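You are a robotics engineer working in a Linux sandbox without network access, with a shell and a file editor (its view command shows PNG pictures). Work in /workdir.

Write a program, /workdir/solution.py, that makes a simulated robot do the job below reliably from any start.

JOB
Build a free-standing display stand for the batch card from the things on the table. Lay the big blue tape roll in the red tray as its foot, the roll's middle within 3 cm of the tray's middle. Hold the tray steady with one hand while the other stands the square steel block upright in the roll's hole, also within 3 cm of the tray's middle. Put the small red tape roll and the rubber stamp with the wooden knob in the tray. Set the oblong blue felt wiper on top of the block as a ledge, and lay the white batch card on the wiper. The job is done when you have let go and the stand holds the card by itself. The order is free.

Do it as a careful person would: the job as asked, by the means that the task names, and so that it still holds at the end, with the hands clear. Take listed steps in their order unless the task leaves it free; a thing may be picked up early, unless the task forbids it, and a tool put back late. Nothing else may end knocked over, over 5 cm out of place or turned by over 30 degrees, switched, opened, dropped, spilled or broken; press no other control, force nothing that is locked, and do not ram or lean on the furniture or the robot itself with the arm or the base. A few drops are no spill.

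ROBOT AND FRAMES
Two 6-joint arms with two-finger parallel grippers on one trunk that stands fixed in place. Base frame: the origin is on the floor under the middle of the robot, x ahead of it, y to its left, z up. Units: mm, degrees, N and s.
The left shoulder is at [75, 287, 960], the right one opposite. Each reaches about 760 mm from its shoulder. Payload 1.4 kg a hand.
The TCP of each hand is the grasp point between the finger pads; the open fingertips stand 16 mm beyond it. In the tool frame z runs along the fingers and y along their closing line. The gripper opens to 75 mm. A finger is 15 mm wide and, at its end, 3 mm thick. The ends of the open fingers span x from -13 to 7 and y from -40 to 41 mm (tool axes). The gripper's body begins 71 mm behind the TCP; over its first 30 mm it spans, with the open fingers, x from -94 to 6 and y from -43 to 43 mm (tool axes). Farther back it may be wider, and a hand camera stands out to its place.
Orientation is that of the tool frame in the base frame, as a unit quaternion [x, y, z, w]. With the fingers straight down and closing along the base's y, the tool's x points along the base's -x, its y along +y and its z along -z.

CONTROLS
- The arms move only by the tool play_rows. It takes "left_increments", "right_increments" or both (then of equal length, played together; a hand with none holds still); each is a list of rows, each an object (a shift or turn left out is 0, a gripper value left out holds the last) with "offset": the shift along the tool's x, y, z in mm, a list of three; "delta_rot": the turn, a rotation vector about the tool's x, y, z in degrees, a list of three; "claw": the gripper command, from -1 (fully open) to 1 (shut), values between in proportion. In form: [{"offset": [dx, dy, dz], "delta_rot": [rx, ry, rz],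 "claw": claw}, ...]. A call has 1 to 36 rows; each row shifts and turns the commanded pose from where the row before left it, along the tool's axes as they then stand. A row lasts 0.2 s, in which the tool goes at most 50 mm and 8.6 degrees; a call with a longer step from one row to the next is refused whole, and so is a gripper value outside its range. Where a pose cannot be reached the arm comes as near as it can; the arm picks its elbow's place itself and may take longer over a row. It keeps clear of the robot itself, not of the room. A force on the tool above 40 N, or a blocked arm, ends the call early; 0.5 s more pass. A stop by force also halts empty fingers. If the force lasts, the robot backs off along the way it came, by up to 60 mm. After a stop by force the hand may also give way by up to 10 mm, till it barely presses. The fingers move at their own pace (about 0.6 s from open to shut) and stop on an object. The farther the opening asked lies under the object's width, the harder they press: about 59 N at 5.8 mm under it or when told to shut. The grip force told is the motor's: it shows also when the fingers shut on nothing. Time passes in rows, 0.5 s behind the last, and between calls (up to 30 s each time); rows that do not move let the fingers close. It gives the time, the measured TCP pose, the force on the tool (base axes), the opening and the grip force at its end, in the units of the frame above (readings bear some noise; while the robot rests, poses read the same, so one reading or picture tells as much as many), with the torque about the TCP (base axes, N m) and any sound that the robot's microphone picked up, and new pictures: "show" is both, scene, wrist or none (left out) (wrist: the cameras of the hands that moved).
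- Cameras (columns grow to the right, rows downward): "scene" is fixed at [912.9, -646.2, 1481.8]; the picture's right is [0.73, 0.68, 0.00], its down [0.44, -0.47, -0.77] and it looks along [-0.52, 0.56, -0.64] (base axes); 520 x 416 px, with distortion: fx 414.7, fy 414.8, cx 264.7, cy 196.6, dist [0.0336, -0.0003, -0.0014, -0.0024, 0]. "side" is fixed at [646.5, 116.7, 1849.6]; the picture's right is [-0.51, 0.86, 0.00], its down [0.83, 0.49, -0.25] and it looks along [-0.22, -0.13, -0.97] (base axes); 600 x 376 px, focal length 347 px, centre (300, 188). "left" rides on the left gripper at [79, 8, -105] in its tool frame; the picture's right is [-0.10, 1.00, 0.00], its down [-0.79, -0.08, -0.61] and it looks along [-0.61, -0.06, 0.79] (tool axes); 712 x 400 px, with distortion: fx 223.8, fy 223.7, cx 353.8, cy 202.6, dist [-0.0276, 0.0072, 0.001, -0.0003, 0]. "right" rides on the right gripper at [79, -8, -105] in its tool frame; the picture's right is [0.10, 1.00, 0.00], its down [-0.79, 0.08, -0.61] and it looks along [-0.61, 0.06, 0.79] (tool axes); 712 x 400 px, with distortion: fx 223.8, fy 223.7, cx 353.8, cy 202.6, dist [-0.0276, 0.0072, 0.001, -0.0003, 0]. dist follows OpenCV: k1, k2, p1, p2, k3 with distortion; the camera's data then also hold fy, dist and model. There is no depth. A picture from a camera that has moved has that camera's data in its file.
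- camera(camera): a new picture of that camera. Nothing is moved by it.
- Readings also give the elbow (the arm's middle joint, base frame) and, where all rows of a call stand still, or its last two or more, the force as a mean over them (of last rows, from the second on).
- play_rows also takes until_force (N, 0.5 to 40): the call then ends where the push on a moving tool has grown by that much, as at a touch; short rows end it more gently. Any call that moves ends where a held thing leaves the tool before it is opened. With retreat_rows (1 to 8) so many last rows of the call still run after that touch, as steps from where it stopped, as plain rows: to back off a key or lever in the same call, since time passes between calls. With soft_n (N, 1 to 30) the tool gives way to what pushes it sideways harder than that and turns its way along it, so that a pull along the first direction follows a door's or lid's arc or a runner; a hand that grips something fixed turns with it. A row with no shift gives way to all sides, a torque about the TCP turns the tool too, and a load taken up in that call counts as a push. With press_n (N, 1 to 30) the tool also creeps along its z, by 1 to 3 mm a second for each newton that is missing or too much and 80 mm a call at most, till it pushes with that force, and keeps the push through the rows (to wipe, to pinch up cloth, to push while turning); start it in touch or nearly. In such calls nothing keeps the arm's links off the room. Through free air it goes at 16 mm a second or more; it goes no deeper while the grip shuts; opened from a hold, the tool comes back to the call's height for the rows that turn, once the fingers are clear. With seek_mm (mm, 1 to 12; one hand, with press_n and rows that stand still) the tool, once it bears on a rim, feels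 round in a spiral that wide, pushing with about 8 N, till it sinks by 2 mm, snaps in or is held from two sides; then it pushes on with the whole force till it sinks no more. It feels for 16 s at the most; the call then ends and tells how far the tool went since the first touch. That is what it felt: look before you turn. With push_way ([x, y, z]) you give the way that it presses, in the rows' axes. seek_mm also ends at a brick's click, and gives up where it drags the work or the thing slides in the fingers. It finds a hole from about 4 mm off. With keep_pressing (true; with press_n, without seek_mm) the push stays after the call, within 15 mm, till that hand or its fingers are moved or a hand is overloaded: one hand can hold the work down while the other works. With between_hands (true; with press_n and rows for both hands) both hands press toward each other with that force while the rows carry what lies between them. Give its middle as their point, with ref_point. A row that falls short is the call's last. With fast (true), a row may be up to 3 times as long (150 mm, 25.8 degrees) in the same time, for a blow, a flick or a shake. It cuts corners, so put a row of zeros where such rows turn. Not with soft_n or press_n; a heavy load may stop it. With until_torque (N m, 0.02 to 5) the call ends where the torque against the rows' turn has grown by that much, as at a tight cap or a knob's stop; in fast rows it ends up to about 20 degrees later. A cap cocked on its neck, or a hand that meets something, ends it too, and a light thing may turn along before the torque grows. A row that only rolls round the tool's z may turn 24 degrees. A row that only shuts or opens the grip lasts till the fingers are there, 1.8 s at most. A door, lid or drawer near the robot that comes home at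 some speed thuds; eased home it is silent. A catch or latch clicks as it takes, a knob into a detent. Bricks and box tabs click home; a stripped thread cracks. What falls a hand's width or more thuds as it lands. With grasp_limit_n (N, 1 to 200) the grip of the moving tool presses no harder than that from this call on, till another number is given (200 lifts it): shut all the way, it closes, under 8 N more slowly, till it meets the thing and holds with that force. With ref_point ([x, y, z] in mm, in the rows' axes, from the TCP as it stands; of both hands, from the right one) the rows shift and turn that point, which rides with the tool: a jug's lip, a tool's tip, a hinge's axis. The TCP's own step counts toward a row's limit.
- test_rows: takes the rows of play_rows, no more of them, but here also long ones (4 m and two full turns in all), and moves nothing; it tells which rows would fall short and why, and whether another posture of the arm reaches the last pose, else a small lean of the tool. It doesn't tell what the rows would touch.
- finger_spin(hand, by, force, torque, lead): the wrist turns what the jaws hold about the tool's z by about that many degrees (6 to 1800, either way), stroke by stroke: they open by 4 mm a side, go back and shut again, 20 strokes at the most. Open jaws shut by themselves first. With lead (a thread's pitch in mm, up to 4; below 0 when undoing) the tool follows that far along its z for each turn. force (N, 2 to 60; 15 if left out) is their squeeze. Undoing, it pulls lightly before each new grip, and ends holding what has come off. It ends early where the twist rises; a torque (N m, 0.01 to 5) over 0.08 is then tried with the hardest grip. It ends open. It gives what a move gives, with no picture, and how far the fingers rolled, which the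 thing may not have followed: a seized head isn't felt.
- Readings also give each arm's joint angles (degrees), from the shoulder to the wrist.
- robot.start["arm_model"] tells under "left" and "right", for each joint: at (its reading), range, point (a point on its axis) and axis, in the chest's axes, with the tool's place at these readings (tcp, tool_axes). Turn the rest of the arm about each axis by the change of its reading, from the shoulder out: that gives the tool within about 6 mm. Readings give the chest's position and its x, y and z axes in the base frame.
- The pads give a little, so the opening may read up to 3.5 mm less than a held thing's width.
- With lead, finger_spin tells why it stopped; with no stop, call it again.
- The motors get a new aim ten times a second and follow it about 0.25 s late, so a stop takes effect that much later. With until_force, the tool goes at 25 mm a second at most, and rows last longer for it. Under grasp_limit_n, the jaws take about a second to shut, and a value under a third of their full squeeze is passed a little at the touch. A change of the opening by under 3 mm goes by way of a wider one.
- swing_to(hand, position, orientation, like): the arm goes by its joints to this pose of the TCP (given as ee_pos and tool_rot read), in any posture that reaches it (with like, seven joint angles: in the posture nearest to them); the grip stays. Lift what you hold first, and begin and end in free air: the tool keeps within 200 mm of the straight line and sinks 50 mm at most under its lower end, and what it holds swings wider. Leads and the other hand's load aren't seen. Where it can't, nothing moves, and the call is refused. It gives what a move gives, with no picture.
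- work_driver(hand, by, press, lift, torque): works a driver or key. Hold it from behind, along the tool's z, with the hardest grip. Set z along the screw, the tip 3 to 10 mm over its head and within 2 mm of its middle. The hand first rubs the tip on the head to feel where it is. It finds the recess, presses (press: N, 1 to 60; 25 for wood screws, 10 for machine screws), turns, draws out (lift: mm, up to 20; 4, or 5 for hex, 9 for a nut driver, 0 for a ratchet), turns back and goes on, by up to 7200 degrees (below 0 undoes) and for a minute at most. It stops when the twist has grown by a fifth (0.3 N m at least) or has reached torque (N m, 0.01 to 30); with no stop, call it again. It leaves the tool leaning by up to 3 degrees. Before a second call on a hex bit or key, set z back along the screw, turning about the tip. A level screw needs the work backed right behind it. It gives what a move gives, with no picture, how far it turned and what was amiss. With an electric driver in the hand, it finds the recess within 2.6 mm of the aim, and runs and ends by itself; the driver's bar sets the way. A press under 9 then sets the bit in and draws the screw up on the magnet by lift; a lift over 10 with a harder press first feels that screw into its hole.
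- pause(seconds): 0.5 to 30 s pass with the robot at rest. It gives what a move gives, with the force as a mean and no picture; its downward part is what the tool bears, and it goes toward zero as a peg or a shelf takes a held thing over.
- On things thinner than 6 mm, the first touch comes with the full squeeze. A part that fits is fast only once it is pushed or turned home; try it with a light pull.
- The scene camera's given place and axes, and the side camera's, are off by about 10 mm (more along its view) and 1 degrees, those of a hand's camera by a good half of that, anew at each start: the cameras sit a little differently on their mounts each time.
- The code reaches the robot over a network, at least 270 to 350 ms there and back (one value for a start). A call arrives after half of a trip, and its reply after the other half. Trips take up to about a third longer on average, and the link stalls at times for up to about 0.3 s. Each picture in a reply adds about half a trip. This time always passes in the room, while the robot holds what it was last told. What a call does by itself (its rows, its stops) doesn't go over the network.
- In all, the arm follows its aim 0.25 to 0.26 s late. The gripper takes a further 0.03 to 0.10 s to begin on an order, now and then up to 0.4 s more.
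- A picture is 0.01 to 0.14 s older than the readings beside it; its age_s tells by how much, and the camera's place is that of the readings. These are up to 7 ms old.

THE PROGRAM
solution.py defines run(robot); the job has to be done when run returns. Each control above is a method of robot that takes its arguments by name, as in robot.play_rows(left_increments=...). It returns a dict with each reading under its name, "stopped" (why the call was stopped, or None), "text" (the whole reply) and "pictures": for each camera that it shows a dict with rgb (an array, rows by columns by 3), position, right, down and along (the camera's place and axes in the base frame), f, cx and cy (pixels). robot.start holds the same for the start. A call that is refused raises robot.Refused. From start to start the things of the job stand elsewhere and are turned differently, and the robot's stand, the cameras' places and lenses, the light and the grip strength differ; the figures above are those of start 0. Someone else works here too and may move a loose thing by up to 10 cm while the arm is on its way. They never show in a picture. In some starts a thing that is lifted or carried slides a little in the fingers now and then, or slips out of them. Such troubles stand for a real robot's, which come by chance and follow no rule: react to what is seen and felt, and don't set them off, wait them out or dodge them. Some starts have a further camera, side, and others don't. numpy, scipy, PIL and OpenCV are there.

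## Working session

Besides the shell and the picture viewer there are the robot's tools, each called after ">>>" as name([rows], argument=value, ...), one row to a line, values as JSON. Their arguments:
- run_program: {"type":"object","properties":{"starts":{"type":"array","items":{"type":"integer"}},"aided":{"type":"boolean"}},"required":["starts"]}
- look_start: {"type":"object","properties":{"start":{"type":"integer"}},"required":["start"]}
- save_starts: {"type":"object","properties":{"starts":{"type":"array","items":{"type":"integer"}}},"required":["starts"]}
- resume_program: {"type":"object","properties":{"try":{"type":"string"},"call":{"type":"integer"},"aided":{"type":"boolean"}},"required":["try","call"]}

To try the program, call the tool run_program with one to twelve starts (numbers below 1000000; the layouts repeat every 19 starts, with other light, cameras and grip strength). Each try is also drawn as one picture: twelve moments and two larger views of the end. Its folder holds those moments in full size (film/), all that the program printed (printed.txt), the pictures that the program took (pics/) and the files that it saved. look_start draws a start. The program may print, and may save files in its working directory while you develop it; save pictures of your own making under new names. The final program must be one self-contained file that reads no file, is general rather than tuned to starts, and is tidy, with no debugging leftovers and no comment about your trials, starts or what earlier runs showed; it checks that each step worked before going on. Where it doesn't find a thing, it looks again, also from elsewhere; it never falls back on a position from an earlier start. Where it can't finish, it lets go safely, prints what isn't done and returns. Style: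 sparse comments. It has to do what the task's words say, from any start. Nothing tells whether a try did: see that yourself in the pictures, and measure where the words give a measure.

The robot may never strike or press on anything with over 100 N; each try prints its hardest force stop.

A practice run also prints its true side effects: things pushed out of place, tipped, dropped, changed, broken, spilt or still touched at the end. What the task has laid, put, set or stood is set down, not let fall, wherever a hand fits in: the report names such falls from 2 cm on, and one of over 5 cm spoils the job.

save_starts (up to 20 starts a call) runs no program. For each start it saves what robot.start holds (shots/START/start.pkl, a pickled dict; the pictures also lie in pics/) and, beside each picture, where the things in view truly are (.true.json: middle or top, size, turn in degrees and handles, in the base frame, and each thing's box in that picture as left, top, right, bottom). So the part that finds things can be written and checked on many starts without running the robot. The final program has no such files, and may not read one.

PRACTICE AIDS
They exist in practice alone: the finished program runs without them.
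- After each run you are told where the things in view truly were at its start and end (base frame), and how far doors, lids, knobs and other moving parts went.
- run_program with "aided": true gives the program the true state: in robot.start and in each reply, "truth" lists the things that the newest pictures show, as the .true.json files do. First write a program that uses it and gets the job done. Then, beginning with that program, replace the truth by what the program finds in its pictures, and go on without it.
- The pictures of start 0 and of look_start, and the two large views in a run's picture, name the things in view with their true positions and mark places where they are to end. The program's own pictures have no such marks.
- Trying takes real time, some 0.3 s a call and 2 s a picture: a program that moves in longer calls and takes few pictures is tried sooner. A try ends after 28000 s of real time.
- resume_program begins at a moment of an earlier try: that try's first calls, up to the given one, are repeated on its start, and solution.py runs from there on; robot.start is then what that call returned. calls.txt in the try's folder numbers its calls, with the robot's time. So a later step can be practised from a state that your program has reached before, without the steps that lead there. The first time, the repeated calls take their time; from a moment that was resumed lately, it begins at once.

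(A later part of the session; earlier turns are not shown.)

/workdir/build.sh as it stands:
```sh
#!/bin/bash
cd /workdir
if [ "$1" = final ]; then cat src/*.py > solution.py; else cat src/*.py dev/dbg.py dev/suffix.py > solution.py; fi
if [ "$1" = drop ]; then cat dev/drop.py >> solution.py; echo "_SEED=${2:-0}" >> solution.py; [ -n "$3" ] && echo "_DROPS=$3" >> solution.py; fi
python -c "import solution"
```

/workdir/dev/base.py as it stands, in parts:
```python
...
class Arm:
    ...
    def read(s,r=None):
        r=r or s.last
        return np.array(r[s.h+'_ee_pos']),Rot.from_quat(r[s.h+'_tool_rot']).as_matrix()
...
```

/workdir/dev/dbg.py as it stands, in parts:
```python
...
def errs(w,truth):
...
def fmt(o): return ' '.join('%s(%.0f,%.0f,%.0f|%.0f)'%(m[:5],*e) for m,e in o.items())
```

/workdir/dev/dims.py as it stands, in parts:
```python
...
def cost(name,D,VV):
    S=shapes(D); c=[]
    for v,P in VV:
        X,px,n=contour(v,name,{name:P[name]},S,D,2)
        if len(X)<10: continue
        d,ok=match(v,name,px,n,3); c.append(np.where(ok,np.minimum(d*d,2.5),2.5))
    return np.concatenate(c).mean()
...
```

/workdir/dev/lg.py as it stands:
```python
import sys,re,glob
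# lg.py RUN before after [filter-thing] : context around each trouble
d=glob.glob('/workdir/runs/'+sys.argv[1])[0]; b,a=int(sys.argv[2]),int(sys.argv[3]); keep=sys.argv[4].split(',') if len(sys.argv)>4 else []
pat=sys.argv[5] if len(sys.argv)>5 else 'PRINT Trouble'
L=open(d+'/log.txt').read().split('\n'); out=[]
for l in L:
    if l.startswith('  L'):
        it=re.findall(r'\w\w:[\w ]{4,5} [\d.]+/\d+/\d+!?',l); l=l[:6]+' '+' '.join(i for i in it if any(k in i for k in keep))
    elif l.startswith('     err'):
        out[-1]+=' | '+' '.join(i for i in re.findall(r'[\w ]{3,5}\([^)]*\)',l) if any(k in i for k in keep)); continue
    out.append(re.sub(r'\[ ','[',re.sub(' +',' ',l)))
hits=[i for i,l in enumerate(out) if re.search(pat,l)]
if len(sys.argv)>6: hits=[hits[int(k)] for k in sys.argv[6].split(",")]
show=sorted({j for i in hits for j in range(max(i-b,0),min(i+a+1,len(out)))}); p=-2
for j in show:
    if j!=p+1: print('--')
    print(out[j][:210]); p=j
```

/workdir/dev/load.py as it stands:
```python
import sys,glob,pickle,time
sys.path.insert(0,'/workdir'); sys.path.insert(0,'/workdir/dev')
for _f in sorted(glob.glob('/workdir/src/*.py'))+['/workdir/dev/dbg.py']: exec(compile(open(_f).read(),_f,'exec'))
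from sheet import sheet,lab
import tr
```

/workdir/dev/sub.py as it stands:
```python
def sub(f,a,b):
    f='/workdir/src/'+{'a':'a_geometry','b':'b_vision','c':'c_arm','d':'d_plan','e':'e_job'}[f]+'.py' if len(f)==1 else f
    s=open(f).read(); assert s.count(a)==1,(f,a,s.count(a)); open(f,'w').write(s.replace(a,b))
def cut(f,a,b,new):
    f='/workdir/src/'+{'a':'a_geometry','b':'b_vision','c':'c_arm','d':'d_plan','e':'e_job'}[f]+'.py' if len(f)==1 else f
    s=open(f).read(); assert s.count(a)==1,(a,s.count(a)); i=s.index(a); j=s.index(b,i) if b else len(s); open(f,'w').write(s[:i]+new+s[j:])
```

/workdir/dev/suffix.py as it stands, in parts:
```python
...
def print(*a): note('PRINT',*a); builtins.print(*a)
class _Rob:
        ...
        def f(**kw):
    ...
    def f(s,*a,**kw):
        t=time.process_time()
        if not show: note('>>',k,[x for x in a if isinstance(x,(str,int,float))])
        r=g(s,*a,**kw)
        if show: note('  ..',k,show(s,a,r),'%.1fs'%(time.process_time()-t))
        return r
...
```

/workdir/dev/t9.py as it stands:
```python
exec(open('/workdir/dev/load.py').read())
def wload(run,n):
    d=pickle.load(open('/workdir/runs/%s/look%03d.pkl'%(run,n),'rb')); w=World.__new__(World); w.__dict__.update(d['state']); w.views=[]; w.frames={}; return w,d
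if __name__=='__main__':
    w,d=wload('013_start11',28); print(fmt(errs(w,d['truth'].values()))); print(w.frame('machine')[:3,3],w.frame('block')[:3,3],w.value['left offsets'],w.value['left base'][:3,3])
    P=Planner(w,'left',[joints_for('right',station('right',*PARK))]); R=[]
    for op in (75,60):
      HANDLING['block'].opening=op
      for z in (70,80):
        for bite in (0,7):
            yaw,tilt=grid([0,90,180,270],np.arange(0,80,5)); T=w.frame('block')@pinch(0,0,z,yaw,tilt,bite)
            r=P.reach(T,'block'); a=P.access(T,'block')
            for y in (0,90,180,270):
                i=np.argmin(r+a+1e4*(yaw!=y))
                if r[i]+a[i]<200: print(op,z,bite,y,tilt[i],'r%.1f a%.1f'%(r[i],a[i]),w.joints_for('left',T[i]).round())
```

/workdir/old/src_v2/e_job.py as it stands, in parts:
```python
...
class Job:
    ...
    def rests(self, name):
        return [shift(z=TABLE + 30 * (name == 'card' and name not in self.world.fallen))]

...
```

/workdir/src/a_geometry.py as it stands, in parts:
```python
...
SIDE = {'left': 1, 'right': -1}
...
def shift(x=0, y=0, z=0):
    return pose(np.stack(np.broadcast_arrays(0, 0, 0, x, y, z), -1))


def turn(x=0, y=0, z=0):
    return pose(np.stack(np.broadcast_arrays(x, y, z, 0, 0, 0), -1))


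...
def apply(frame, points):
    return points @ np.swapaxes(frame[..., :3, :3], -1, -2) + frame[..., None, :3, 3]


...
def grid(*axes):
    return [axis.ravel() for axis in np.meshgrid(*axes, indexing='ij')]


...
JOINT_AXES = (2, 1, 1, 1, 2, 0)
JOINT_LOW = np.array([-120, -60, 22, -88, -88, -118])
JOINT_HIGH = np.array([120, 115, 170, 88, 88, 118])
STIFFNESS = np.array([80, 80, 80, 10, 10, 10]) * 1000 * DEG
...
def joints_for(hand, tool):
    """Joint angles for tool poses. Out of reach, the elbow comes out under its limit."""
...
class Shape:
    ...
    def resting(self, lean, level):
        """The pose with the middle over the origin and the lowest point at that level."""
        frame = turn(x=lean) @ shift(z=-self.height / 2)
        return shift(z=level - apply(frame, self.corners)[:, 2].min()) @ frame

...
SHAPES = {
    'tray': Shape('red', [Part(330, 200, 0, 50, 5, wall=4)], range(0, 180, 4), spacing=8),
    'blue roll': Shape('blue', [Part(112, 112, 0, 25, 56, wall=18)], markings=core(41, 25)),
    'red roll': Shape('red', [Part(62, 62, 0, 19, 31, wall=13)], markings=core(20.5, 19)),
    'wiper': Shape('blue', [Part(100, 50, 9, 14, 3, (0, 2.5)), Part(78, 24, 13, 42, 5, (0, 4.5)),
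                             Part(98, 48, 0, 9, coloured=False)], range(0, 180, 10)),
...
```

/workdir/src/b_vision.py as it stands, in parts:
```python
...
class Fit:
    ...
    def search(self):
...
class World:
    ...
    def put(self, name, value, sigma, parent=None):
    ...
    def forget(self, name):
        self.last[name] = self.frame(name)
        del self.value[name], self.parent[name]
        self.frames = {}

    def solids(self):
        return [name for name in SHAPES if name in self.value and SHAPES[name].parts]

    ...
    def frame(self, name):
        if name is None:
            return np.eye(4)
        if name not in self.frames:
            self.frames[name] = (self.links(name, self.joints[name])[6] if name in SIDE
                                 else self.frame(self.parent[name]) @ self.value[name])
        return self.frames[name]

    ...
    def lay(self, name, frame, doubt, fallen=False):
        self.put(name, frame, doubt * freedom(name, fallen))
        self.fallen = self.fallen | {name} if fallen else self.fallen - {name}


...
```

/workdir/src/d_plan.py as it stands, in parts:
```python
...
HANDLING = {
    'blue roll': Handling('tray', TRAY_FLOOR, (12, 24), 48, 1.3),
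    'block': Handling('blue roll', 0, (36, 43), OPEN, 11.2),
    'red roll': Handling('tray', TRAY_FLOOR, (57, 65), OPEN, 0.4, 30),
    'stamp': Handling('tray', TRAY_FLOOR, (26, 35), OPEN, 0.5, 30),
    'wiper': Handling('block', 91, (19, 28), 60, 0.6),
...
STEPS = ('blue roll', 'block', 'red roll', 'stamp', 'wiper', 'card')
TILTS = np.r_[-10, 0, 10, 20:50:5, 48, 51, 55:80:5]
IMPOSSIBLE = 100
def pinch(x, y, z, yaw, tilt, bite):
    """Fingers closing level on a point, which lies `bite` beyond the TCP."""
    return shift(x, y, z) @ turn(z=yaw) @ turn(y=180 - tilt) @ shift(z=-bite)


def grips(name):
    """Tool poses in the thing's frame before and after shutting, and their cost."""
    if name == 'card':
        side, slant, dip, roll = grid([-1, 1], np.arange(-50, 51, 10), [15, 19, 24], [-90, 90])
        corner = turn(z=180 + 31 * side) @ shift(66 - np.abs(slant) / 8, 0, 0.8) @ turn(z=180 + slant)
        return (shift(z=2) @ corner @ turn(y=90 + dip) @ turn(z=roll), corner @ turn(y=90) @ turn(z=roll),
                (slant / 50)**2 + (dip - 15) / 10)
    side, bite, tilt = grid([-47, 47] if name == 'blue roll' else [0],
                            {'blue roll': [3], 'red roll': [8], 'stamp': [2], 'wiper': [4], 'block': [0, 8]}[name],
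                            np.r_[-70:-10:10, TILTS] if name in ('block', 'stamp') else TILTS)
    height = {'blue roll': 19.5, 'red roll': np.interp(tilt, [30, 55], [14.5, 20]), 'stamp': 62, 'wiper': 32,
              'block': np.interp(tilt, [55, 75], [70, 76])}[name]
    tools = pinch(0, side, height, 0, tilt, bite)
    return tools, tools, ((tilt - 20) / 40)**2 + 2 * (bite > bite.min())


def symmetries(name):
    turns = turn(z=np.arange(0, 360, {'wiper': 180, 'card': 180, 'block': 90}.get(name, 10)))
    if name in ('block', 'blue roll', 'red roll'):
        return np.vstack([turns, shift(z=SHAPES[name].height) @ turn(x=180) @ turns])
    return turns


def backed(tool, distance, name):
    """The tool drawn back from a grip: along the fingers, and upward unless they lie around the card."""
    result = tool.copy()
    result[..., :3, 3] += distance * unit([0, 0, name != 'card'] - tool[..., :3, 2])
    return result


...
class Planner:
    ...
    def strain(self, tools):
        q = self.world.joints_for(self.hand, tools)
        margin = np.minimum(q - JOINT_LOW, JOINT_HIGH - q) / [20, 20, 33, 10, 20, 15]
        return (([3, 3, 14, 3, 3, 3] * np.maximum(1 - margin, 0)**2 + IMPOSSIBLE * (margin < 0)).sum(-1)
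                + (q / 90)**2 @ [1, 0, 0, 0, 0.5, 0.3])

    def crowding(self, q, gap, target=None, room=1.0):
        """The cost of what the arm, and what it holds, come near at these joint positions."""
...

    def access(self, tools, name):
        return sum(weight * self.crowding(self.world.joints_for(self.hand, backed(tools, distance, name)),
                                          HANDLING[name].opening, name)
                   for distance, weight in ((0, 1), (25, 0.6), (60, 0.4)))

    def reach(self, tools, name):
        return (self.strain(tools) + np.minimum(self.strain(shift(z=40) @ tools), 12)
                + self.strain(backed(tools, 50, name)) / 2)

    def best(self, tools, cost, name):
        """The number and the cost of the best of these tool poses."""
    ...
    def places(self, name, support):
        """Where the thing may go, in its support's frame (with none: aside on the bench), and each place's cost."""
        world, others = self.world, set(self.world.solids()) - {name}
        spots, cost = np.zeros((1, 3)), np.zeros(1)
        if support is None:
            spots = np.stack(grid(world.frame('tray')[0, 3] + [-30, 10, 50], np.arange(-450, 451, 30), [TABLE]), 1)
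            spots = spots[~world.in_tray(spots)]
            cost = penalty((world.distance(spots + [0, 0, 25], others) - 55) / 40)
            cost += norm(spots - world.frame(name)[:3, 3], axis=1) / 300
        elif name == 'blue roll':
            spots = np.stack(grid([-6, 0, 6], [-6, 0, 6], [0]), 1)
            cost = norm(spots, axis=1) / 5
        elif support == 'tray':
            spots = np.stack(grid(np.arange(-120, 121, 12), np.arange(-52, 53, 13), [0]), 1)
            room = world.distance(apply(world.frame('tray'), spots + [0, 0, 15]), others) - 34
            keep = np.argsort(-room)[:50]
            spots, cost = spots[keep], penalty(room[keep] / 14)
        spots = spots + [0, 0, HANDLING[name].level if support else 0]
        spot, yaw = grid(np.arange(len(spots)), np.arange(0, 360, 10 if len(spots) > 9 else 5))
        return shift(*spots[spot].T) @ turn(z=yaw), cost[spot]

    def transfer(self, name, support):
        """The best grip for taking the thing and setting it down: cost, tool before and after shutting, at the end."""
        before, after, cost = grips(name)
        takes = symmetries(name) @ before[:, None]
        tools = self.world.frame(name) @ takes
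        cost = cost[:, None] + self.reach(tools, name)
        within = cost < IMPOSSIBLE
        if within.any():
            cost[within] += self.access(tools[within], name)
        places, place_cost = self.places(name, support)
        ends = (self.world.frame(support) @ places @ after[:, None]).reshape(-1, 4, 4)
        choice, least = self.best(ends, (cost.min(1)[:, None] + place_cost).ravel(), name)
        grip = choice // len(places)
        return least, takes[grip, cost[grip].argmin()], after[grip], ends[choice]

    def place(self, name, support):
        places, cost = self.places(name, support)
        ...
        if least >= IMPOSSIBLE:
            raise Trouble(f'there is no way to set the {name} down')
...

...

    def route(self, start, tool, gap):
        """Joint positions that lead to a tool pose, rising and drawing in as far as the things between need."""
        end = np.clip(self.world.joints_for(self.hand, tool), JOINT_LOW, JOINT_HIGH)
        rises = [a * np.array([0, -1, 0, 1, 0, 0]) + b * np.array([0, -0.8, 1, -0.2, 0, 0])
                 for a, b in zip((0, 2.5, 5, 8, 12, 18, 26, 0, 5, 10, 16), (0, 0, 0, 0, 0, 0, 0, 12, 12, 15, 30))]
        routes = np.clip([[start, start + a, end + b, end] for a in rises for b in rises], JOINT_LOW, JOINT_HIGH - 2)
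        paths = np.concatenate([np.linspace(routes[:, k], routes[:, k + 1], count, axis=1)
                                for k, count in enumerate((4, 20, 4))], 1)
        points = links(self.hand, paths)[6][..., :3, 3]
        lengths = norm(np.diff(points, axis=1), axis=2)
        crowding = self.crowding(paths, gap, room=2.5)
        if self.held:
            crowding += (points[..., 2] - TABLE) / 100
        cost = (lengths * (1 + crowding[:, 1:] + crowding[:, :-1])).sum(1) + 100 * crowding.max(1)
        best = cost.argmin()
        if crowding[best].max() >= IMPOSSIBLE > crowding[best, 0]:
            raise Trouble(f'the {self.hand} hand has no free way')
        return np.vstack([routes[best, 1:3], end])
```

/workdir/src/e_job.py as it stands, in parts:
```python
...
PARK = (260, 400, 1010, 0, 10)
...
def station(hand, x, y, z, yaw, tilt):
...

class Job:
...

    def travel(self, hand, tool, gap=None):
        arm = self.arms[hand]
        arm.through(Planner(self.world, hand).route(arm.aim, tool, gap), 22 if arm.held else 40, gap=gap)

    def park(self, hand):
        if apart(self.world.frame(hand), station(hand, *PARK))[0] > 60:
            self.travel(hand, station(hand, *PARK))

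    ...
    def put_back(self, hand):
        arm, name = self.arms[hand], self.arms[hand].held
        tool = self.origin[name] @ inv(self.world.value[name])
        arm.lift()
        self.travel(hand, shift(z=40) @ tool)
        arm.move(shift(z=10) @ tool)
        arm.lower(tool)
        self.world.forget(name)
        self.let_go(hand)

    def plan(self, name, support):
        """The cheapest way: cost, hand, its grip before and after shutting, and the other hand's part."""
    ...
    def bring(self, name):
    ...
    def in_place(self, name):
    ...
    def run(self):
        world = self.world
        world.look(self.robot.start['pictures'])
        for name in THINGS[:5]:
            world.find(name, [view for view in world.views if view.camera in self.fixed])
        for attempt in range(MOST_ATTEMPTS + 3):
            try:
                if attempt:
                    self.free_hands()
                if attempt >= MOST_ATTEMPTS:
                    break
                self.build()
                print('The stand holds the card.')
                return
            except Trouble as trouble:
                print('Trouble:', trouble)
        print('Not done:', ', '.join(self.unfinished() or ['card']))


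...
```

View /workdir/runs/016_start63/film.png

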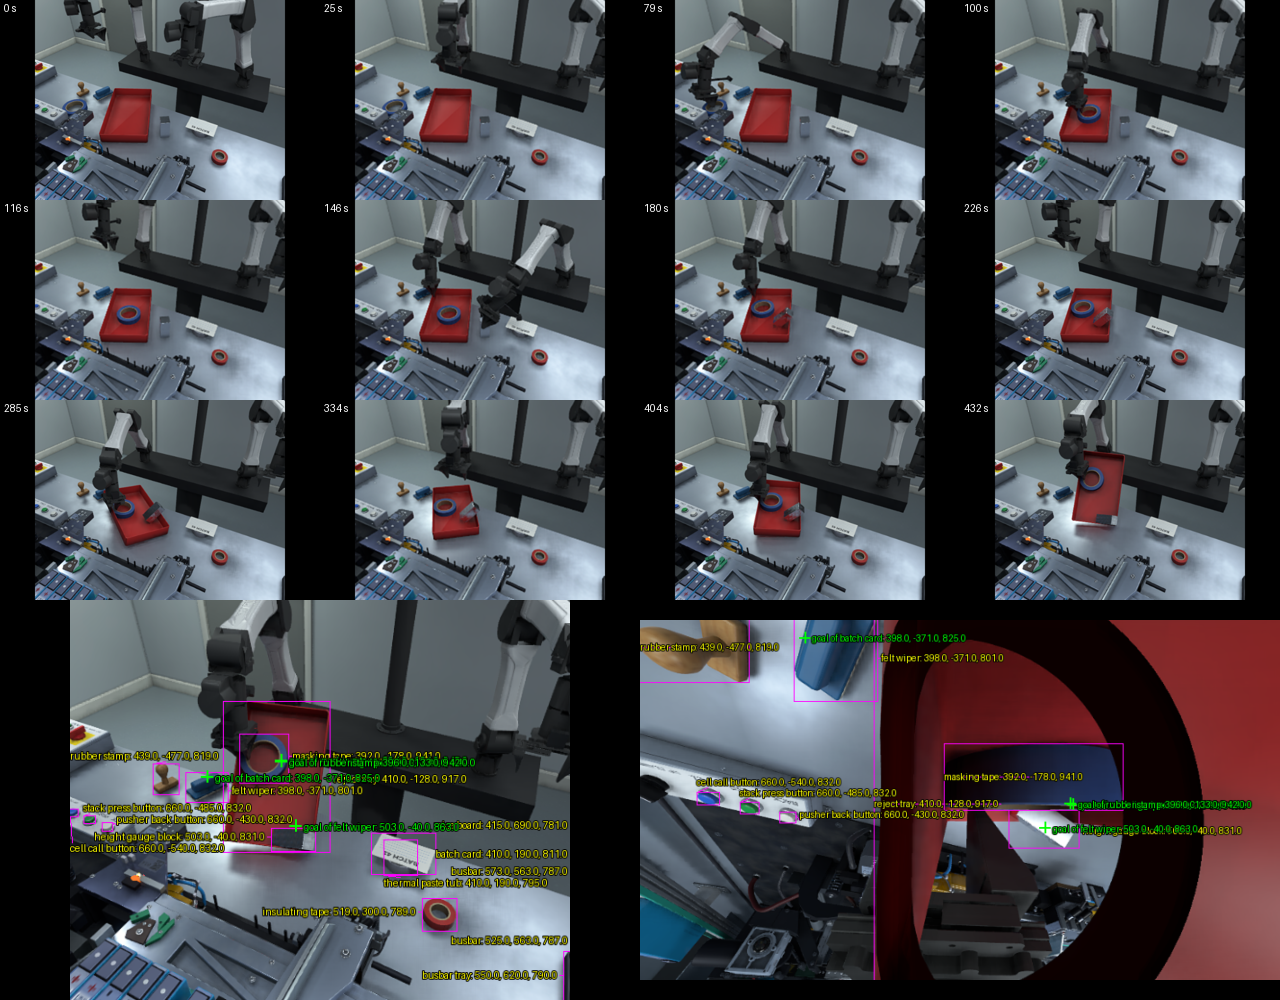

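```bash
cd /workdir && cat > /tmp/e5.py <<'EOF'
exec(open('/workdir/dev/sub.py').read())
cut('d',"    def access(self, tools, name):","    def reach(","""    def access(self, tools, name):
        world, opening = self.world, HANDLING[name].opening
        between = apply(tools, np.linspace([0, -opening / 2, 12], [0, opening / 2, 12], 16))
        pinches_more = world.distance(between, set(world.solids()) - {name, 'tub'}).min(-1) < 2
        return IMPOSSIBLE * pinches_more + sum(
            weight * self.crowding(world.joints_for(self.hand, backed(tools, distance, name)), opening, name)
            for distance, weight in ((0, 1), (25, 0.6), (60, 0.4)))

""")
sub('d',"def route(self, start, tool, gap):","def route(self, start, tool, gap, retreat=False):")
sub('d',"if crowding[best].max() >= IMPOSSIBLE > crowding[best, 0]:","if crowding[best].max() >= IMPOSSIBLE > crowding[best, 0] and not retreat:")
sub('e',"def travel(self, hand, tool, gap=None):","def travel(self, hand, tool, gap=None, retreat=False):")
sub('e',".route(arm.aim, tool, gap), 22",".route(arm.aim, tool, gap, retreat), 22")
sub('e',"self.travel(hand, station(hand, *PARK))","self.travel(hand, station(hand, *PARK), retreat=True)")
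sub('e',"self.travel(hand, shift(z=40) @ tool)","self.travel(hand, shift(z=40) @ tool, retreat=True)")
EOF
python /tmp/e5.py; for s in 57 58 59 60 61 65 66 67 72; do echo $s $(grep "FIND block" runs/016_start$s/log.txt | sed -n 2p | cut -c1-60) $(grep -c "set_down ..[a-z]*., .block" runs/016_start$s/log.txt); done
cat > dev/t12.py <<'EOF'
exec(open('/workdir/dev/t9.py').read().split("if __name__")[0])
def last(run):
    n=max(int(f[-7:-4]) for f in glob.glob('/workdir/runs/%s/look*.pkl'%run)); w,d=wload(run,n)
    for h in SIDE: w.joints[h]=joints_for(h,station(h,*PARK))
    return w,d
if __name__=='__main__':
  for s in sys.argv[1:]:
    w,d=last('016_start'+s); F=w.frame('block'); print(s,fmt(errs(w,d['truth'].values())),'axis',F[:3,2].round(2).tolist(),'x',F[:3,0].round(2).tolist(),'mach',w.frame('machine')[:3,3])
    for m in ('red roll','stamp'): w.forget(m)
    for h in SIDE:
        P=Planner(w,h); b,a,c=grips('block'); T=(F@symmetries('block')@b[:,None]); r=P.reach(T,'block'); ac=P.access(T.reshape(-1,4,4),'block').reshape(r.shape); tot=r+ac
        pl,pc=P.places('block',None); o=[]
        for g in np.argsort(tot.min(1))[:4]:
            k=tot[g].argmin(); o.append('g%d r%.0f a%.0f aside %.0f'%(round(np.degrees(np.arctan2(b[g][0,2],-b[g][2,2]))),r[g,k],ac[g,k],P.best(pl@a[g],pc,'block')[1]))
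        print('  ',h,' | '.join(o))
EOF
python dev/t12.py 58 60 66
```

```text
57 FIND block new [(1.09, [603, 116, 784], 1), (0.86, [603, 116 2
58 FIND block new [(0.32, [673, 209, 800], 90), (0.3, [672, 209 1
59 FIND block new [(1.52, [577, 56, 809], 0), (1.5, [577, 56, 8 2
60 FIND block new [(0.74, [494, -30, 803], 64), (0.68, [494, -3 1
61 FIND block new [(1.08, [449, 243, 801], 90), (0.99, [447, 24 2
65 FIND block new [(0.92, [543, -81, 784], 0), (0.91, [543, -81 2
66 FIND block new [(0.63, [608, -46, 800], 64), (0.63, [608, -4 1
67 FIND block new [(1.08, [555, -85, 784], 0), (1.06, [555, -85 2
72 FIND block new [(1.24, [573, 195, 799], 90), (1.24, [490, 23 3
58 blue (10,-4,0|0) tray(10,-4,-0|0) block(11,-3,-1|0) red r(10,-5,0|0) stamp(9,-4,-0|1) wiper(10,-5,-0|-0) card(10,-2,-0|0) tub(10,-2,0|0) axis [0.36, 0.93, 0.01] x [-0.93, 0.36, 0.03] mach [ 773.3 -390.4  780. ]
   left g-50 r197 a0 aside 2 | g-60 r197 a1 aside 3 | g-40 r198 a2 aside 2 | g-70 r198 a4 aside 3
   right g-50 r196 a142 aside 3 | g-30 r198 a163 aside 3 | g65 r389 a2 aside 2 | g-40 r196 a208 aside 3
60 blue (-12,-10,0|0) tray(-12,-10,-0|-0) block(-13,-10,-1|-0) red r(-13,-10,0|0) stamp(-12,-10,-0|-1) wiper(-12,-12,-0|-0) card(-13,-9,-0|0) tub(-13,-9,0|0) axis [0.44, 0.77, 0.46] x [-0.9, 0.37, 0.24] mach [ 648.6 -497.8  780. ]
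   left g55 r1 a197 aside 1 | g51 r1 a198 aside 1 | g48 r1 a199 aside 1 | g60 r1 a200 aside 1
   right g-70 r0 a161 aside 2 | g-70 r0 a218 aside 3 | g-60 r0 a242 aside 2 | g-60 r0 a243 aside 2
66 blue (2,-4,0|0) tray(4,-4,-0|-0) block(3,-4,-1|0) red r(3,-4,0|0) stamp(2,-5,-0|1) wiper(2,-5,-0|0) card(3,-3,-0|0) tub(3,-3,0|0) axis [0.9, 0.14, 0.41] x [-0.16, 0.99, 0.01] mach [ 717.3 -442.7  780. ]
   left g-60 r25 a247 aside 3 | g51 r365 a0 aside 1 | g51 r364 a3 aside 1 | g55 r360 a9 aside 1
   right g75 r196 a0 aside 3 | g75 r196 a0 aside 2 | g-70 r0 a247 aside 3 | g-60 r0 a247 aside 3
```

```bash
cd /workdir && python dev/lg.py 016_start61 9 1 block "has moved|fallen short"; python dev/lg.py 016_start72 8 1 block "has moved"
```

```text
--
 .. close_in [-0.9 2.7 1.5 -0.3 -0.1 -0.2] 0.2s
#103 t267.8 right 7 pos [554 -109 816] q [25 56 60 46 -21 42] lag [-0.1 0. 0.2 -0.3 -0. 0.1] mm [-0.4 0.8 1. ] F [-2 -1 1] gap 36.0 0.0
 L35  | block(-2,-5,3|7)
 .. close_in [-0.6 1.6 -0.1 -0.1 0.1 -0.2] 0.2s
#105 t271.6 right 3 pos [554 -110 813] q [24 56 60 45 -21 42] lag [0.2 -0.1 -0.4 0.4 -0.1 -0. ] mm [0. -1.4 -2.9] F [-6 -3 0] gap 3.2 29.3
>> pick ['left', 'block']
>> grasp ['left', 'block']
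#106 t276.4 left 17 pos [437 260 877] q [1 10 124 13 -18 5] lag [-0.1 0.1 -0.1 -0.2 0.1 -0.1] mm [-1.2 0.6 -0.4] F [0 1 2] gap 75.1 0.1
 L36 le:block 0.71/223/2 | block(11,-11,-4|5)
PRINT Trouble: the block has moved
>> free_hands []
--
 .. best ('left', 'wiper', 2.2, 'tilt 55', [-20, -6, 119, 12, -23, 15]) 0.1s
#265 t573.0 right 21 pos [255 -381 1007] q [-22 -9 106 77 4 -21] lag [0.2 0. -0.2 0.2 0. 0.4] mm [-0.4 -1.1 -0.7] F [0 1 -1] gap 60.2 0.1
#266 t578.8 left 22 pos [420 107 1013] q [-20 -6 119 13 -23 15] lag [0. -0.1 0.1 -0.2 0. 0. ] mm [-0.3 -0.1 -0.8] F [0 1 1] gap 74.8 0.1
 L83 le:block 0.79/114/0 | block(2,-10,0|0)
>> pick ['right', 'card']
>> grasp ['right', 'card']
#268 t588.1 right 36 pos [314 194 847] q [78 52 96 -26 -45 -69] lag [-0.4 5.5 -4.7 -1.4 0.5 -0.3] mm [-6.1 -12.2 22. ] F [-2 -6 3] gap 26.9 0.0
#269 t589.4 right 8 pos [316 199 834] q [78 55 94 -27 -45 -69] lag [-0.4 2.7 -2.7 -0.6 0.5 -0.2] mm [-5. -7.1 9.2] F [-2 -4 2] gap 26.9 0.0
 ODD #269 play_rows None ["right hand out of reach, approached as far as the arm can: row 2 (row 2: the arm would meet the robot's body; short by 6.0 mm and 0.0 degrees)"]
PRINT Trouble: the right hand has fallen short
>> free_hands []
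--
#100 t258.1 right 7 pos [383 -163 818] q [24 20 120 22 -8 22] lag [-0.1 0.2 -0.1 0. -0. 0.1] mm [-0.3 0.7 0.9] F [-1 1 1] gap 35.8 0.0
 L33 ri:block 0.60/295/0 | block(-3,2,-5|-5)
 .. close_in [0.7 1.2 -0.7 -0.2 0. -0.1] 0.3s
#102 t261.9 right 3 pos [382 -164 816] q [24 20 120 22 -8 22] lag [0.3 -0.3 -0. -0.1 -0.3 0.1] mm [-0.9 -1.3 -1.9] F [-2 1 2] gap 3.1 31.5
>> pick ['left', 'block']
>> grasp ['left', 'block']
#103 t266.7 left 18 pos [487 234 862] q [-10 16 123 -1 -3 21] lag [-0.1 -0.2 -0.1 -0. 0. 0. ] mm [-0.8 0.6 -1.8] F [0 1 2] gap 75.0 0.0
 L34 le:block 0.75/279/2 | block(-4,1,-1|0)
PRINT Trouble: the block has moved
>> free_hands []
```

```bash
cd /workdir && grep -n "pinches_more\|retreat" src/*.py | wc -l && cat > /tmp/e6.py <<'EOF'
exec(open('/workdir/dev/sub.py').read())
cut('d',"    side, bite, tilt = grid(","def symmetries","""    side, bite, lower, tilt = grid(
        [-47, 47] if name == 'blue roll' else [0],
        {'blue roll': [3], 'red roll': [8], 'stamp': [2], 'wiper': [4], 'block': [0, 8]}[name],
        [0, 13, 26] if name == 'block' else [0],
        np.r_[-70:-10:10, TILTS] if name in ('block', 'stamp') else TILTS)
    height = {'blue roll': 19.5, 'red roll': np.interp(tilt, [30, 55], [14.5, 20]), 'stamp': 62, 'wiper': 32,
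              'block': np.interp(tilt, [55, 75], [70, 76])}[name]
    tools = pinch(0, side, height - lower, 0, tilt, bite)
    return tools, tools, ((tilt - 20) / 40)**2 + 2 * (bite > bite.min()) + lower / 3


""")
sub('a',"[-120, -60, 22,","[-80, -60, 22,")
sub('a',"[120, 115, 170,","[80, 115, 170,")
sub('d',"[20, 20, 33, 10, 20, 15]","[25, 20, 33, 10, 20, 15]")
sub('d',"[3, 3, 14, 3, 3, 3]","[14, 3, 14, 3, 3, 3]")
EOF
python /tmp/e6.py; python dev/t12.py 60 66; grep -A4 "transfer ..card" runs/016_start61/log.txt | cut -c1-120; grep -h "best" runs/01[25]*/log.txt | grep -v ", 100.0," | python -c "
import sys,re,collections
D=collections.defaultdict(list)
for l in sys.stdin:
    m=re.search(r\"\('(\w+)', '([\w ]+)', ([\d.]+), 'tilt \d+', \[(-?\d+)\",l)
    if float(m[3])<8: D[m[1],m[2]].append(int(m[4]))
print({k:(min(v),max(v)) for k,v in D.items()})"
```

```text
8
60 blue (-12,-10,0|0) tray(-12,-10,-0|-0) block(-13,-10,-1|-0) red r(-13,-10,0|0) stamp(-12,-10,-0|-1) wiper(-12,-12,-0|-0) card(-13,-9,-0|0) tub(-13,-9,0|0) axis [0.44, 0.77, 0.46] x [-0.9, 0.37, 0.24] mach [ 648.6 -497.8  780. ]
   left g30 r1 a195 aside 1 | g30 r1 a196 aside 1 | g55 r1 a197 aside 1 | g51 r1 a198 aside 1
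   right g-70 r0 a3 aside 100 | g-70 r0 a9 aside 100 | g-70 r0 a127 aside 100 | g-70 r0 a135 aside 15
66 blue (2,-4,0|0) tray(4,-4,-0|-0) block(3,-4,-1|0) red r(3,-4,0|0) stamp(2,-5,-0|1) wiper(2,-5,-0|0) card(3,-3,-0|0) tub(3,-3,0|0) axis [0.9, 0.14, 0.41] x [-0.16, 0.99, 0.01] mach [ 717.3 -442.7  780. ]
   left g-70 r195 a0 aside 100 | g-70 r195 a0 aside 100 | g-70 r195 a9 aside 16 | g-50 r8 a260 aside 3
   right g-70 r4 a26 aside 100 | g-60 r0 a181 aside 4 | g75 r196 a0 aside 3 | g75 r196 a0 aside 2
>> transfer ['card', 'wiper']
  .. best ('left', 'card', 4.3, 'tilt 90', [-3, 44, 124, -81, -68, -93]) 0.1s
  .. best ('right', 'wiper', 2.4, 'tilt 55', [32, 9, 106, 15, 15, -10]) 0.0s
  .. best ('right', 'card', 4.4, 'tilt 90', [20, 46, 123, -75, 58, -90]) 0.1s
  .. best ('left', 'wiper', 2.2, 'tilt 55', [-20, -6, 119, 12, -23, 15]) 0.1s
--
>> transfer ['card', 'wiper']
  .. best ('left', 'card', 3.9, 'tilt 90', [-3, 45, 121, -79, -68, -93]) 0.1s
  .. best ('right', 'wiper', 2.4, 'tilt 55', [33, 9, 106, 15, 15, -10]) 0.0s
  .. best ('right', 'card', 4.4, 'tilt 90', [20, 46, 123, -75, 57, -90]) 0.1s
  .. best ('left', 'wiper', 2.2, 'tilt 55', [-21, -6, 119, 13, -23, 15]) 0.0s
{('right', 'blue roll'): (12, 42), ('left', 'block'): (-45, -20), ('right', 'tray'): (7, 37), ('left', 'red roll'): (-53, -16), ('right', 'stamp'): (16, 45), ('right', 'wiper'): (5, 37), ('left', 'card'): (-40, -3), ('right', 'card'): (6, 60), ('left', 'wiper'): (-27, -12), ('right', 'block'): (18, 18), ('left', 'tray'): (-61, -20), ('left', 'blue roll'): (-42, -42)}
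```

```bash
cd /workdir && cat > /tmp/e7.py <<'EOF'
exec(open('/workdir/dev/sub.py').read())
sub('d',"np.r_[-70:-10:10, TILTS]","np.r_[-90:-10:10, TILTS]")
sub('d',"""        spot, yaw = grid(np.arange(len(spots)), np.arange(0, 360, 10 if len(spots) > 9 else 5))
        return shift(*spots[spot].T) @ turn(z=yaw), cost[spot]
""","""        spot, yaw, rest = grid(range(len(spots)), range(0, 360, 10 if len(spots) > 9 else 5), range(len(rests)))
        return shift(*spots[spot].T) @ turn(z=yaw) @ np.array(rests)[rest], cost[spot] + 10 * (rest > 0)
""")
sub('d',"""        spots, cost = np.zeros((1, 3)), np.zeros(1)
""","""        spots, cost, rests = np.zeros((1, 3)), np.zeros(1), [np.eye(4)]
""")
sub('d',"""            cost += norm(spots - world.frame(name)[:3, 3], axis=1) / 300
""","""            cost += norm(spots - world.frame(name)[:3, 3], axis=1) / 300
            if name == 'block':
                rests.extend(SHAPES[name].resting(90, 0) @ turn(z=[-90, 90]))
""")
sub('d',"""        ends = (self.world.frame(support) @ places @ after[:, None]).reshape(-1, 4, 4)
        choice, least = self.best(ends, (cost.min(1)[:, None] + place_cost).ravel(), name)
        grip = choice // len(places)
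""","""        easiest = np.argsort(cost.min(1))[:48]
        ends = (self.world.frame(support) @ places @ after[easiest, None]).reshape(-1, 4, 4)
        choice, least = self.best(ends, (cost.min(1)[easiest, None] + place_cost).ravel(), name)
        grip = easiest[choice // len(places)]
""")
EOF
python /tmp/e7.py; cat > dev/t13.py <<'EOF'
exec(open('/workdir/dev/t12.py').read().split("if __name__=='__main__':\n  for")[0])
def fake(J,m,sup):
    t=time.time(); w=J.world; c,h,b,a,p=J.plan(m,sup)
    if c>=IMPOSSIBLE: print('   no way',m,sup); return False
    w.put(m,inv(a),np.zeros(6),h); F=w.frame(sup)@Planner(w,h).place(m,sup); w.lay(m,F,1); J.dropped.discard(m)
    print('  ',m,sup,h,'%.1f'%c,F[:3,3].round(),F[:3,2].round(1),'%.0fs'%(time.time()-t)); return True
Job.transfer=fake
for s in sys.argv[1:]:
    w,d=last(s); print(s)
    for m in ('red roll','stamp'): w.forget(m)
    J=Job.__new__(Job); J.world=w; J.dropped={'block'}
    for m in STEPS[:2]:
        if not J.in_place(m): J.bring(m)
EOF
python dev/t13.py 016_start60 016_start66 016_start58; python dev/t2.py 4 11 12 14 1 3 | sed 's/ h *[0-9]*//g'
```

```text
016_start60
   block None right 23.0 [ 547. -398.  800.] [-1.   0.2  0. ] 1s
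   blue roll tray right 0.5 [452. -51. 784.] [0. 0. 1.] 0s
   block blue roll right 12.9 [452. -51. 784.] [0. 0. 1.] 0s
016_start66
   block None right 56.5 [ 622. -398.  800.] [-1.   0.2  0. ] 1s
   blue roll tray right 1.1 [608. -66. 784.] [0. 0. 1.] 0s
   block blue roll right 15.1 [608. -66. 784.] [0. 0. 1.] 0s
016_start58
   no way block blue roll
 4 blu r  0.4 t20 j 61 | blo l  1.4 t20 j 69 | red l  0.4 t20 j 90 | sta r  0.5 t30 j 63 | wip r  0.5 t30 j 65 | car l  5.8 t71 j121 7s
11 blu r  0.5 t25 j 60 | blo l 15.8 t70 j 49 | red l  0.5 t40 j 63 | sta r  0.4 t20 j 89 | wip r  1.3 t35 j 66 | car l  5.1 t71 j115 6s
12 blu r  1.8 t40 j 59 | blo l  6.4 t60 j 57 | red l  2.4 t48 j 53 | sta r  0.8 t45 j 59 | wip r  1.2 t35 j 67 | car l  4.6 t71 j100 6s
14 blu r  1.5 t48 j 55 | blo l  1.1 t51 j 62 | red l 18.6 t55 j 45 | sta r  0.4 t30 j 62 | wip r  2.0 t55 j 60 | car l  4.7 t71 j108 6s
 1 blu r  0.6 t35 j 55 | blo l  0.9 t40 j 59 | red l  4.7 t51 j 48 | sta r  0.2 t25 j 66 | wip r  0.5 t35 j 64 | car l  5.1 t71 j111 5s
 3 blu r  0.4 t25 j 87 | blo l  4.2 t40 j 67 | red l  0.6 t40 j 67 | sta r  0.5 t20 j 65 | wip r  0.8 t20 j 68 | car l  5.2 t71 j119 5s
```

```bash
cd /workdir && python - <<'EOF'
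exec(open('/workdir/dev/sub.py').read())
sub('e',"            except Trouble as trouble:","            except (Trouble, self.robot.Refused) as trouble:")
EOF
rm -rf old/src_v5; cp -r src old/src_v5 && ./build.sh
```

```text
(no output)
```

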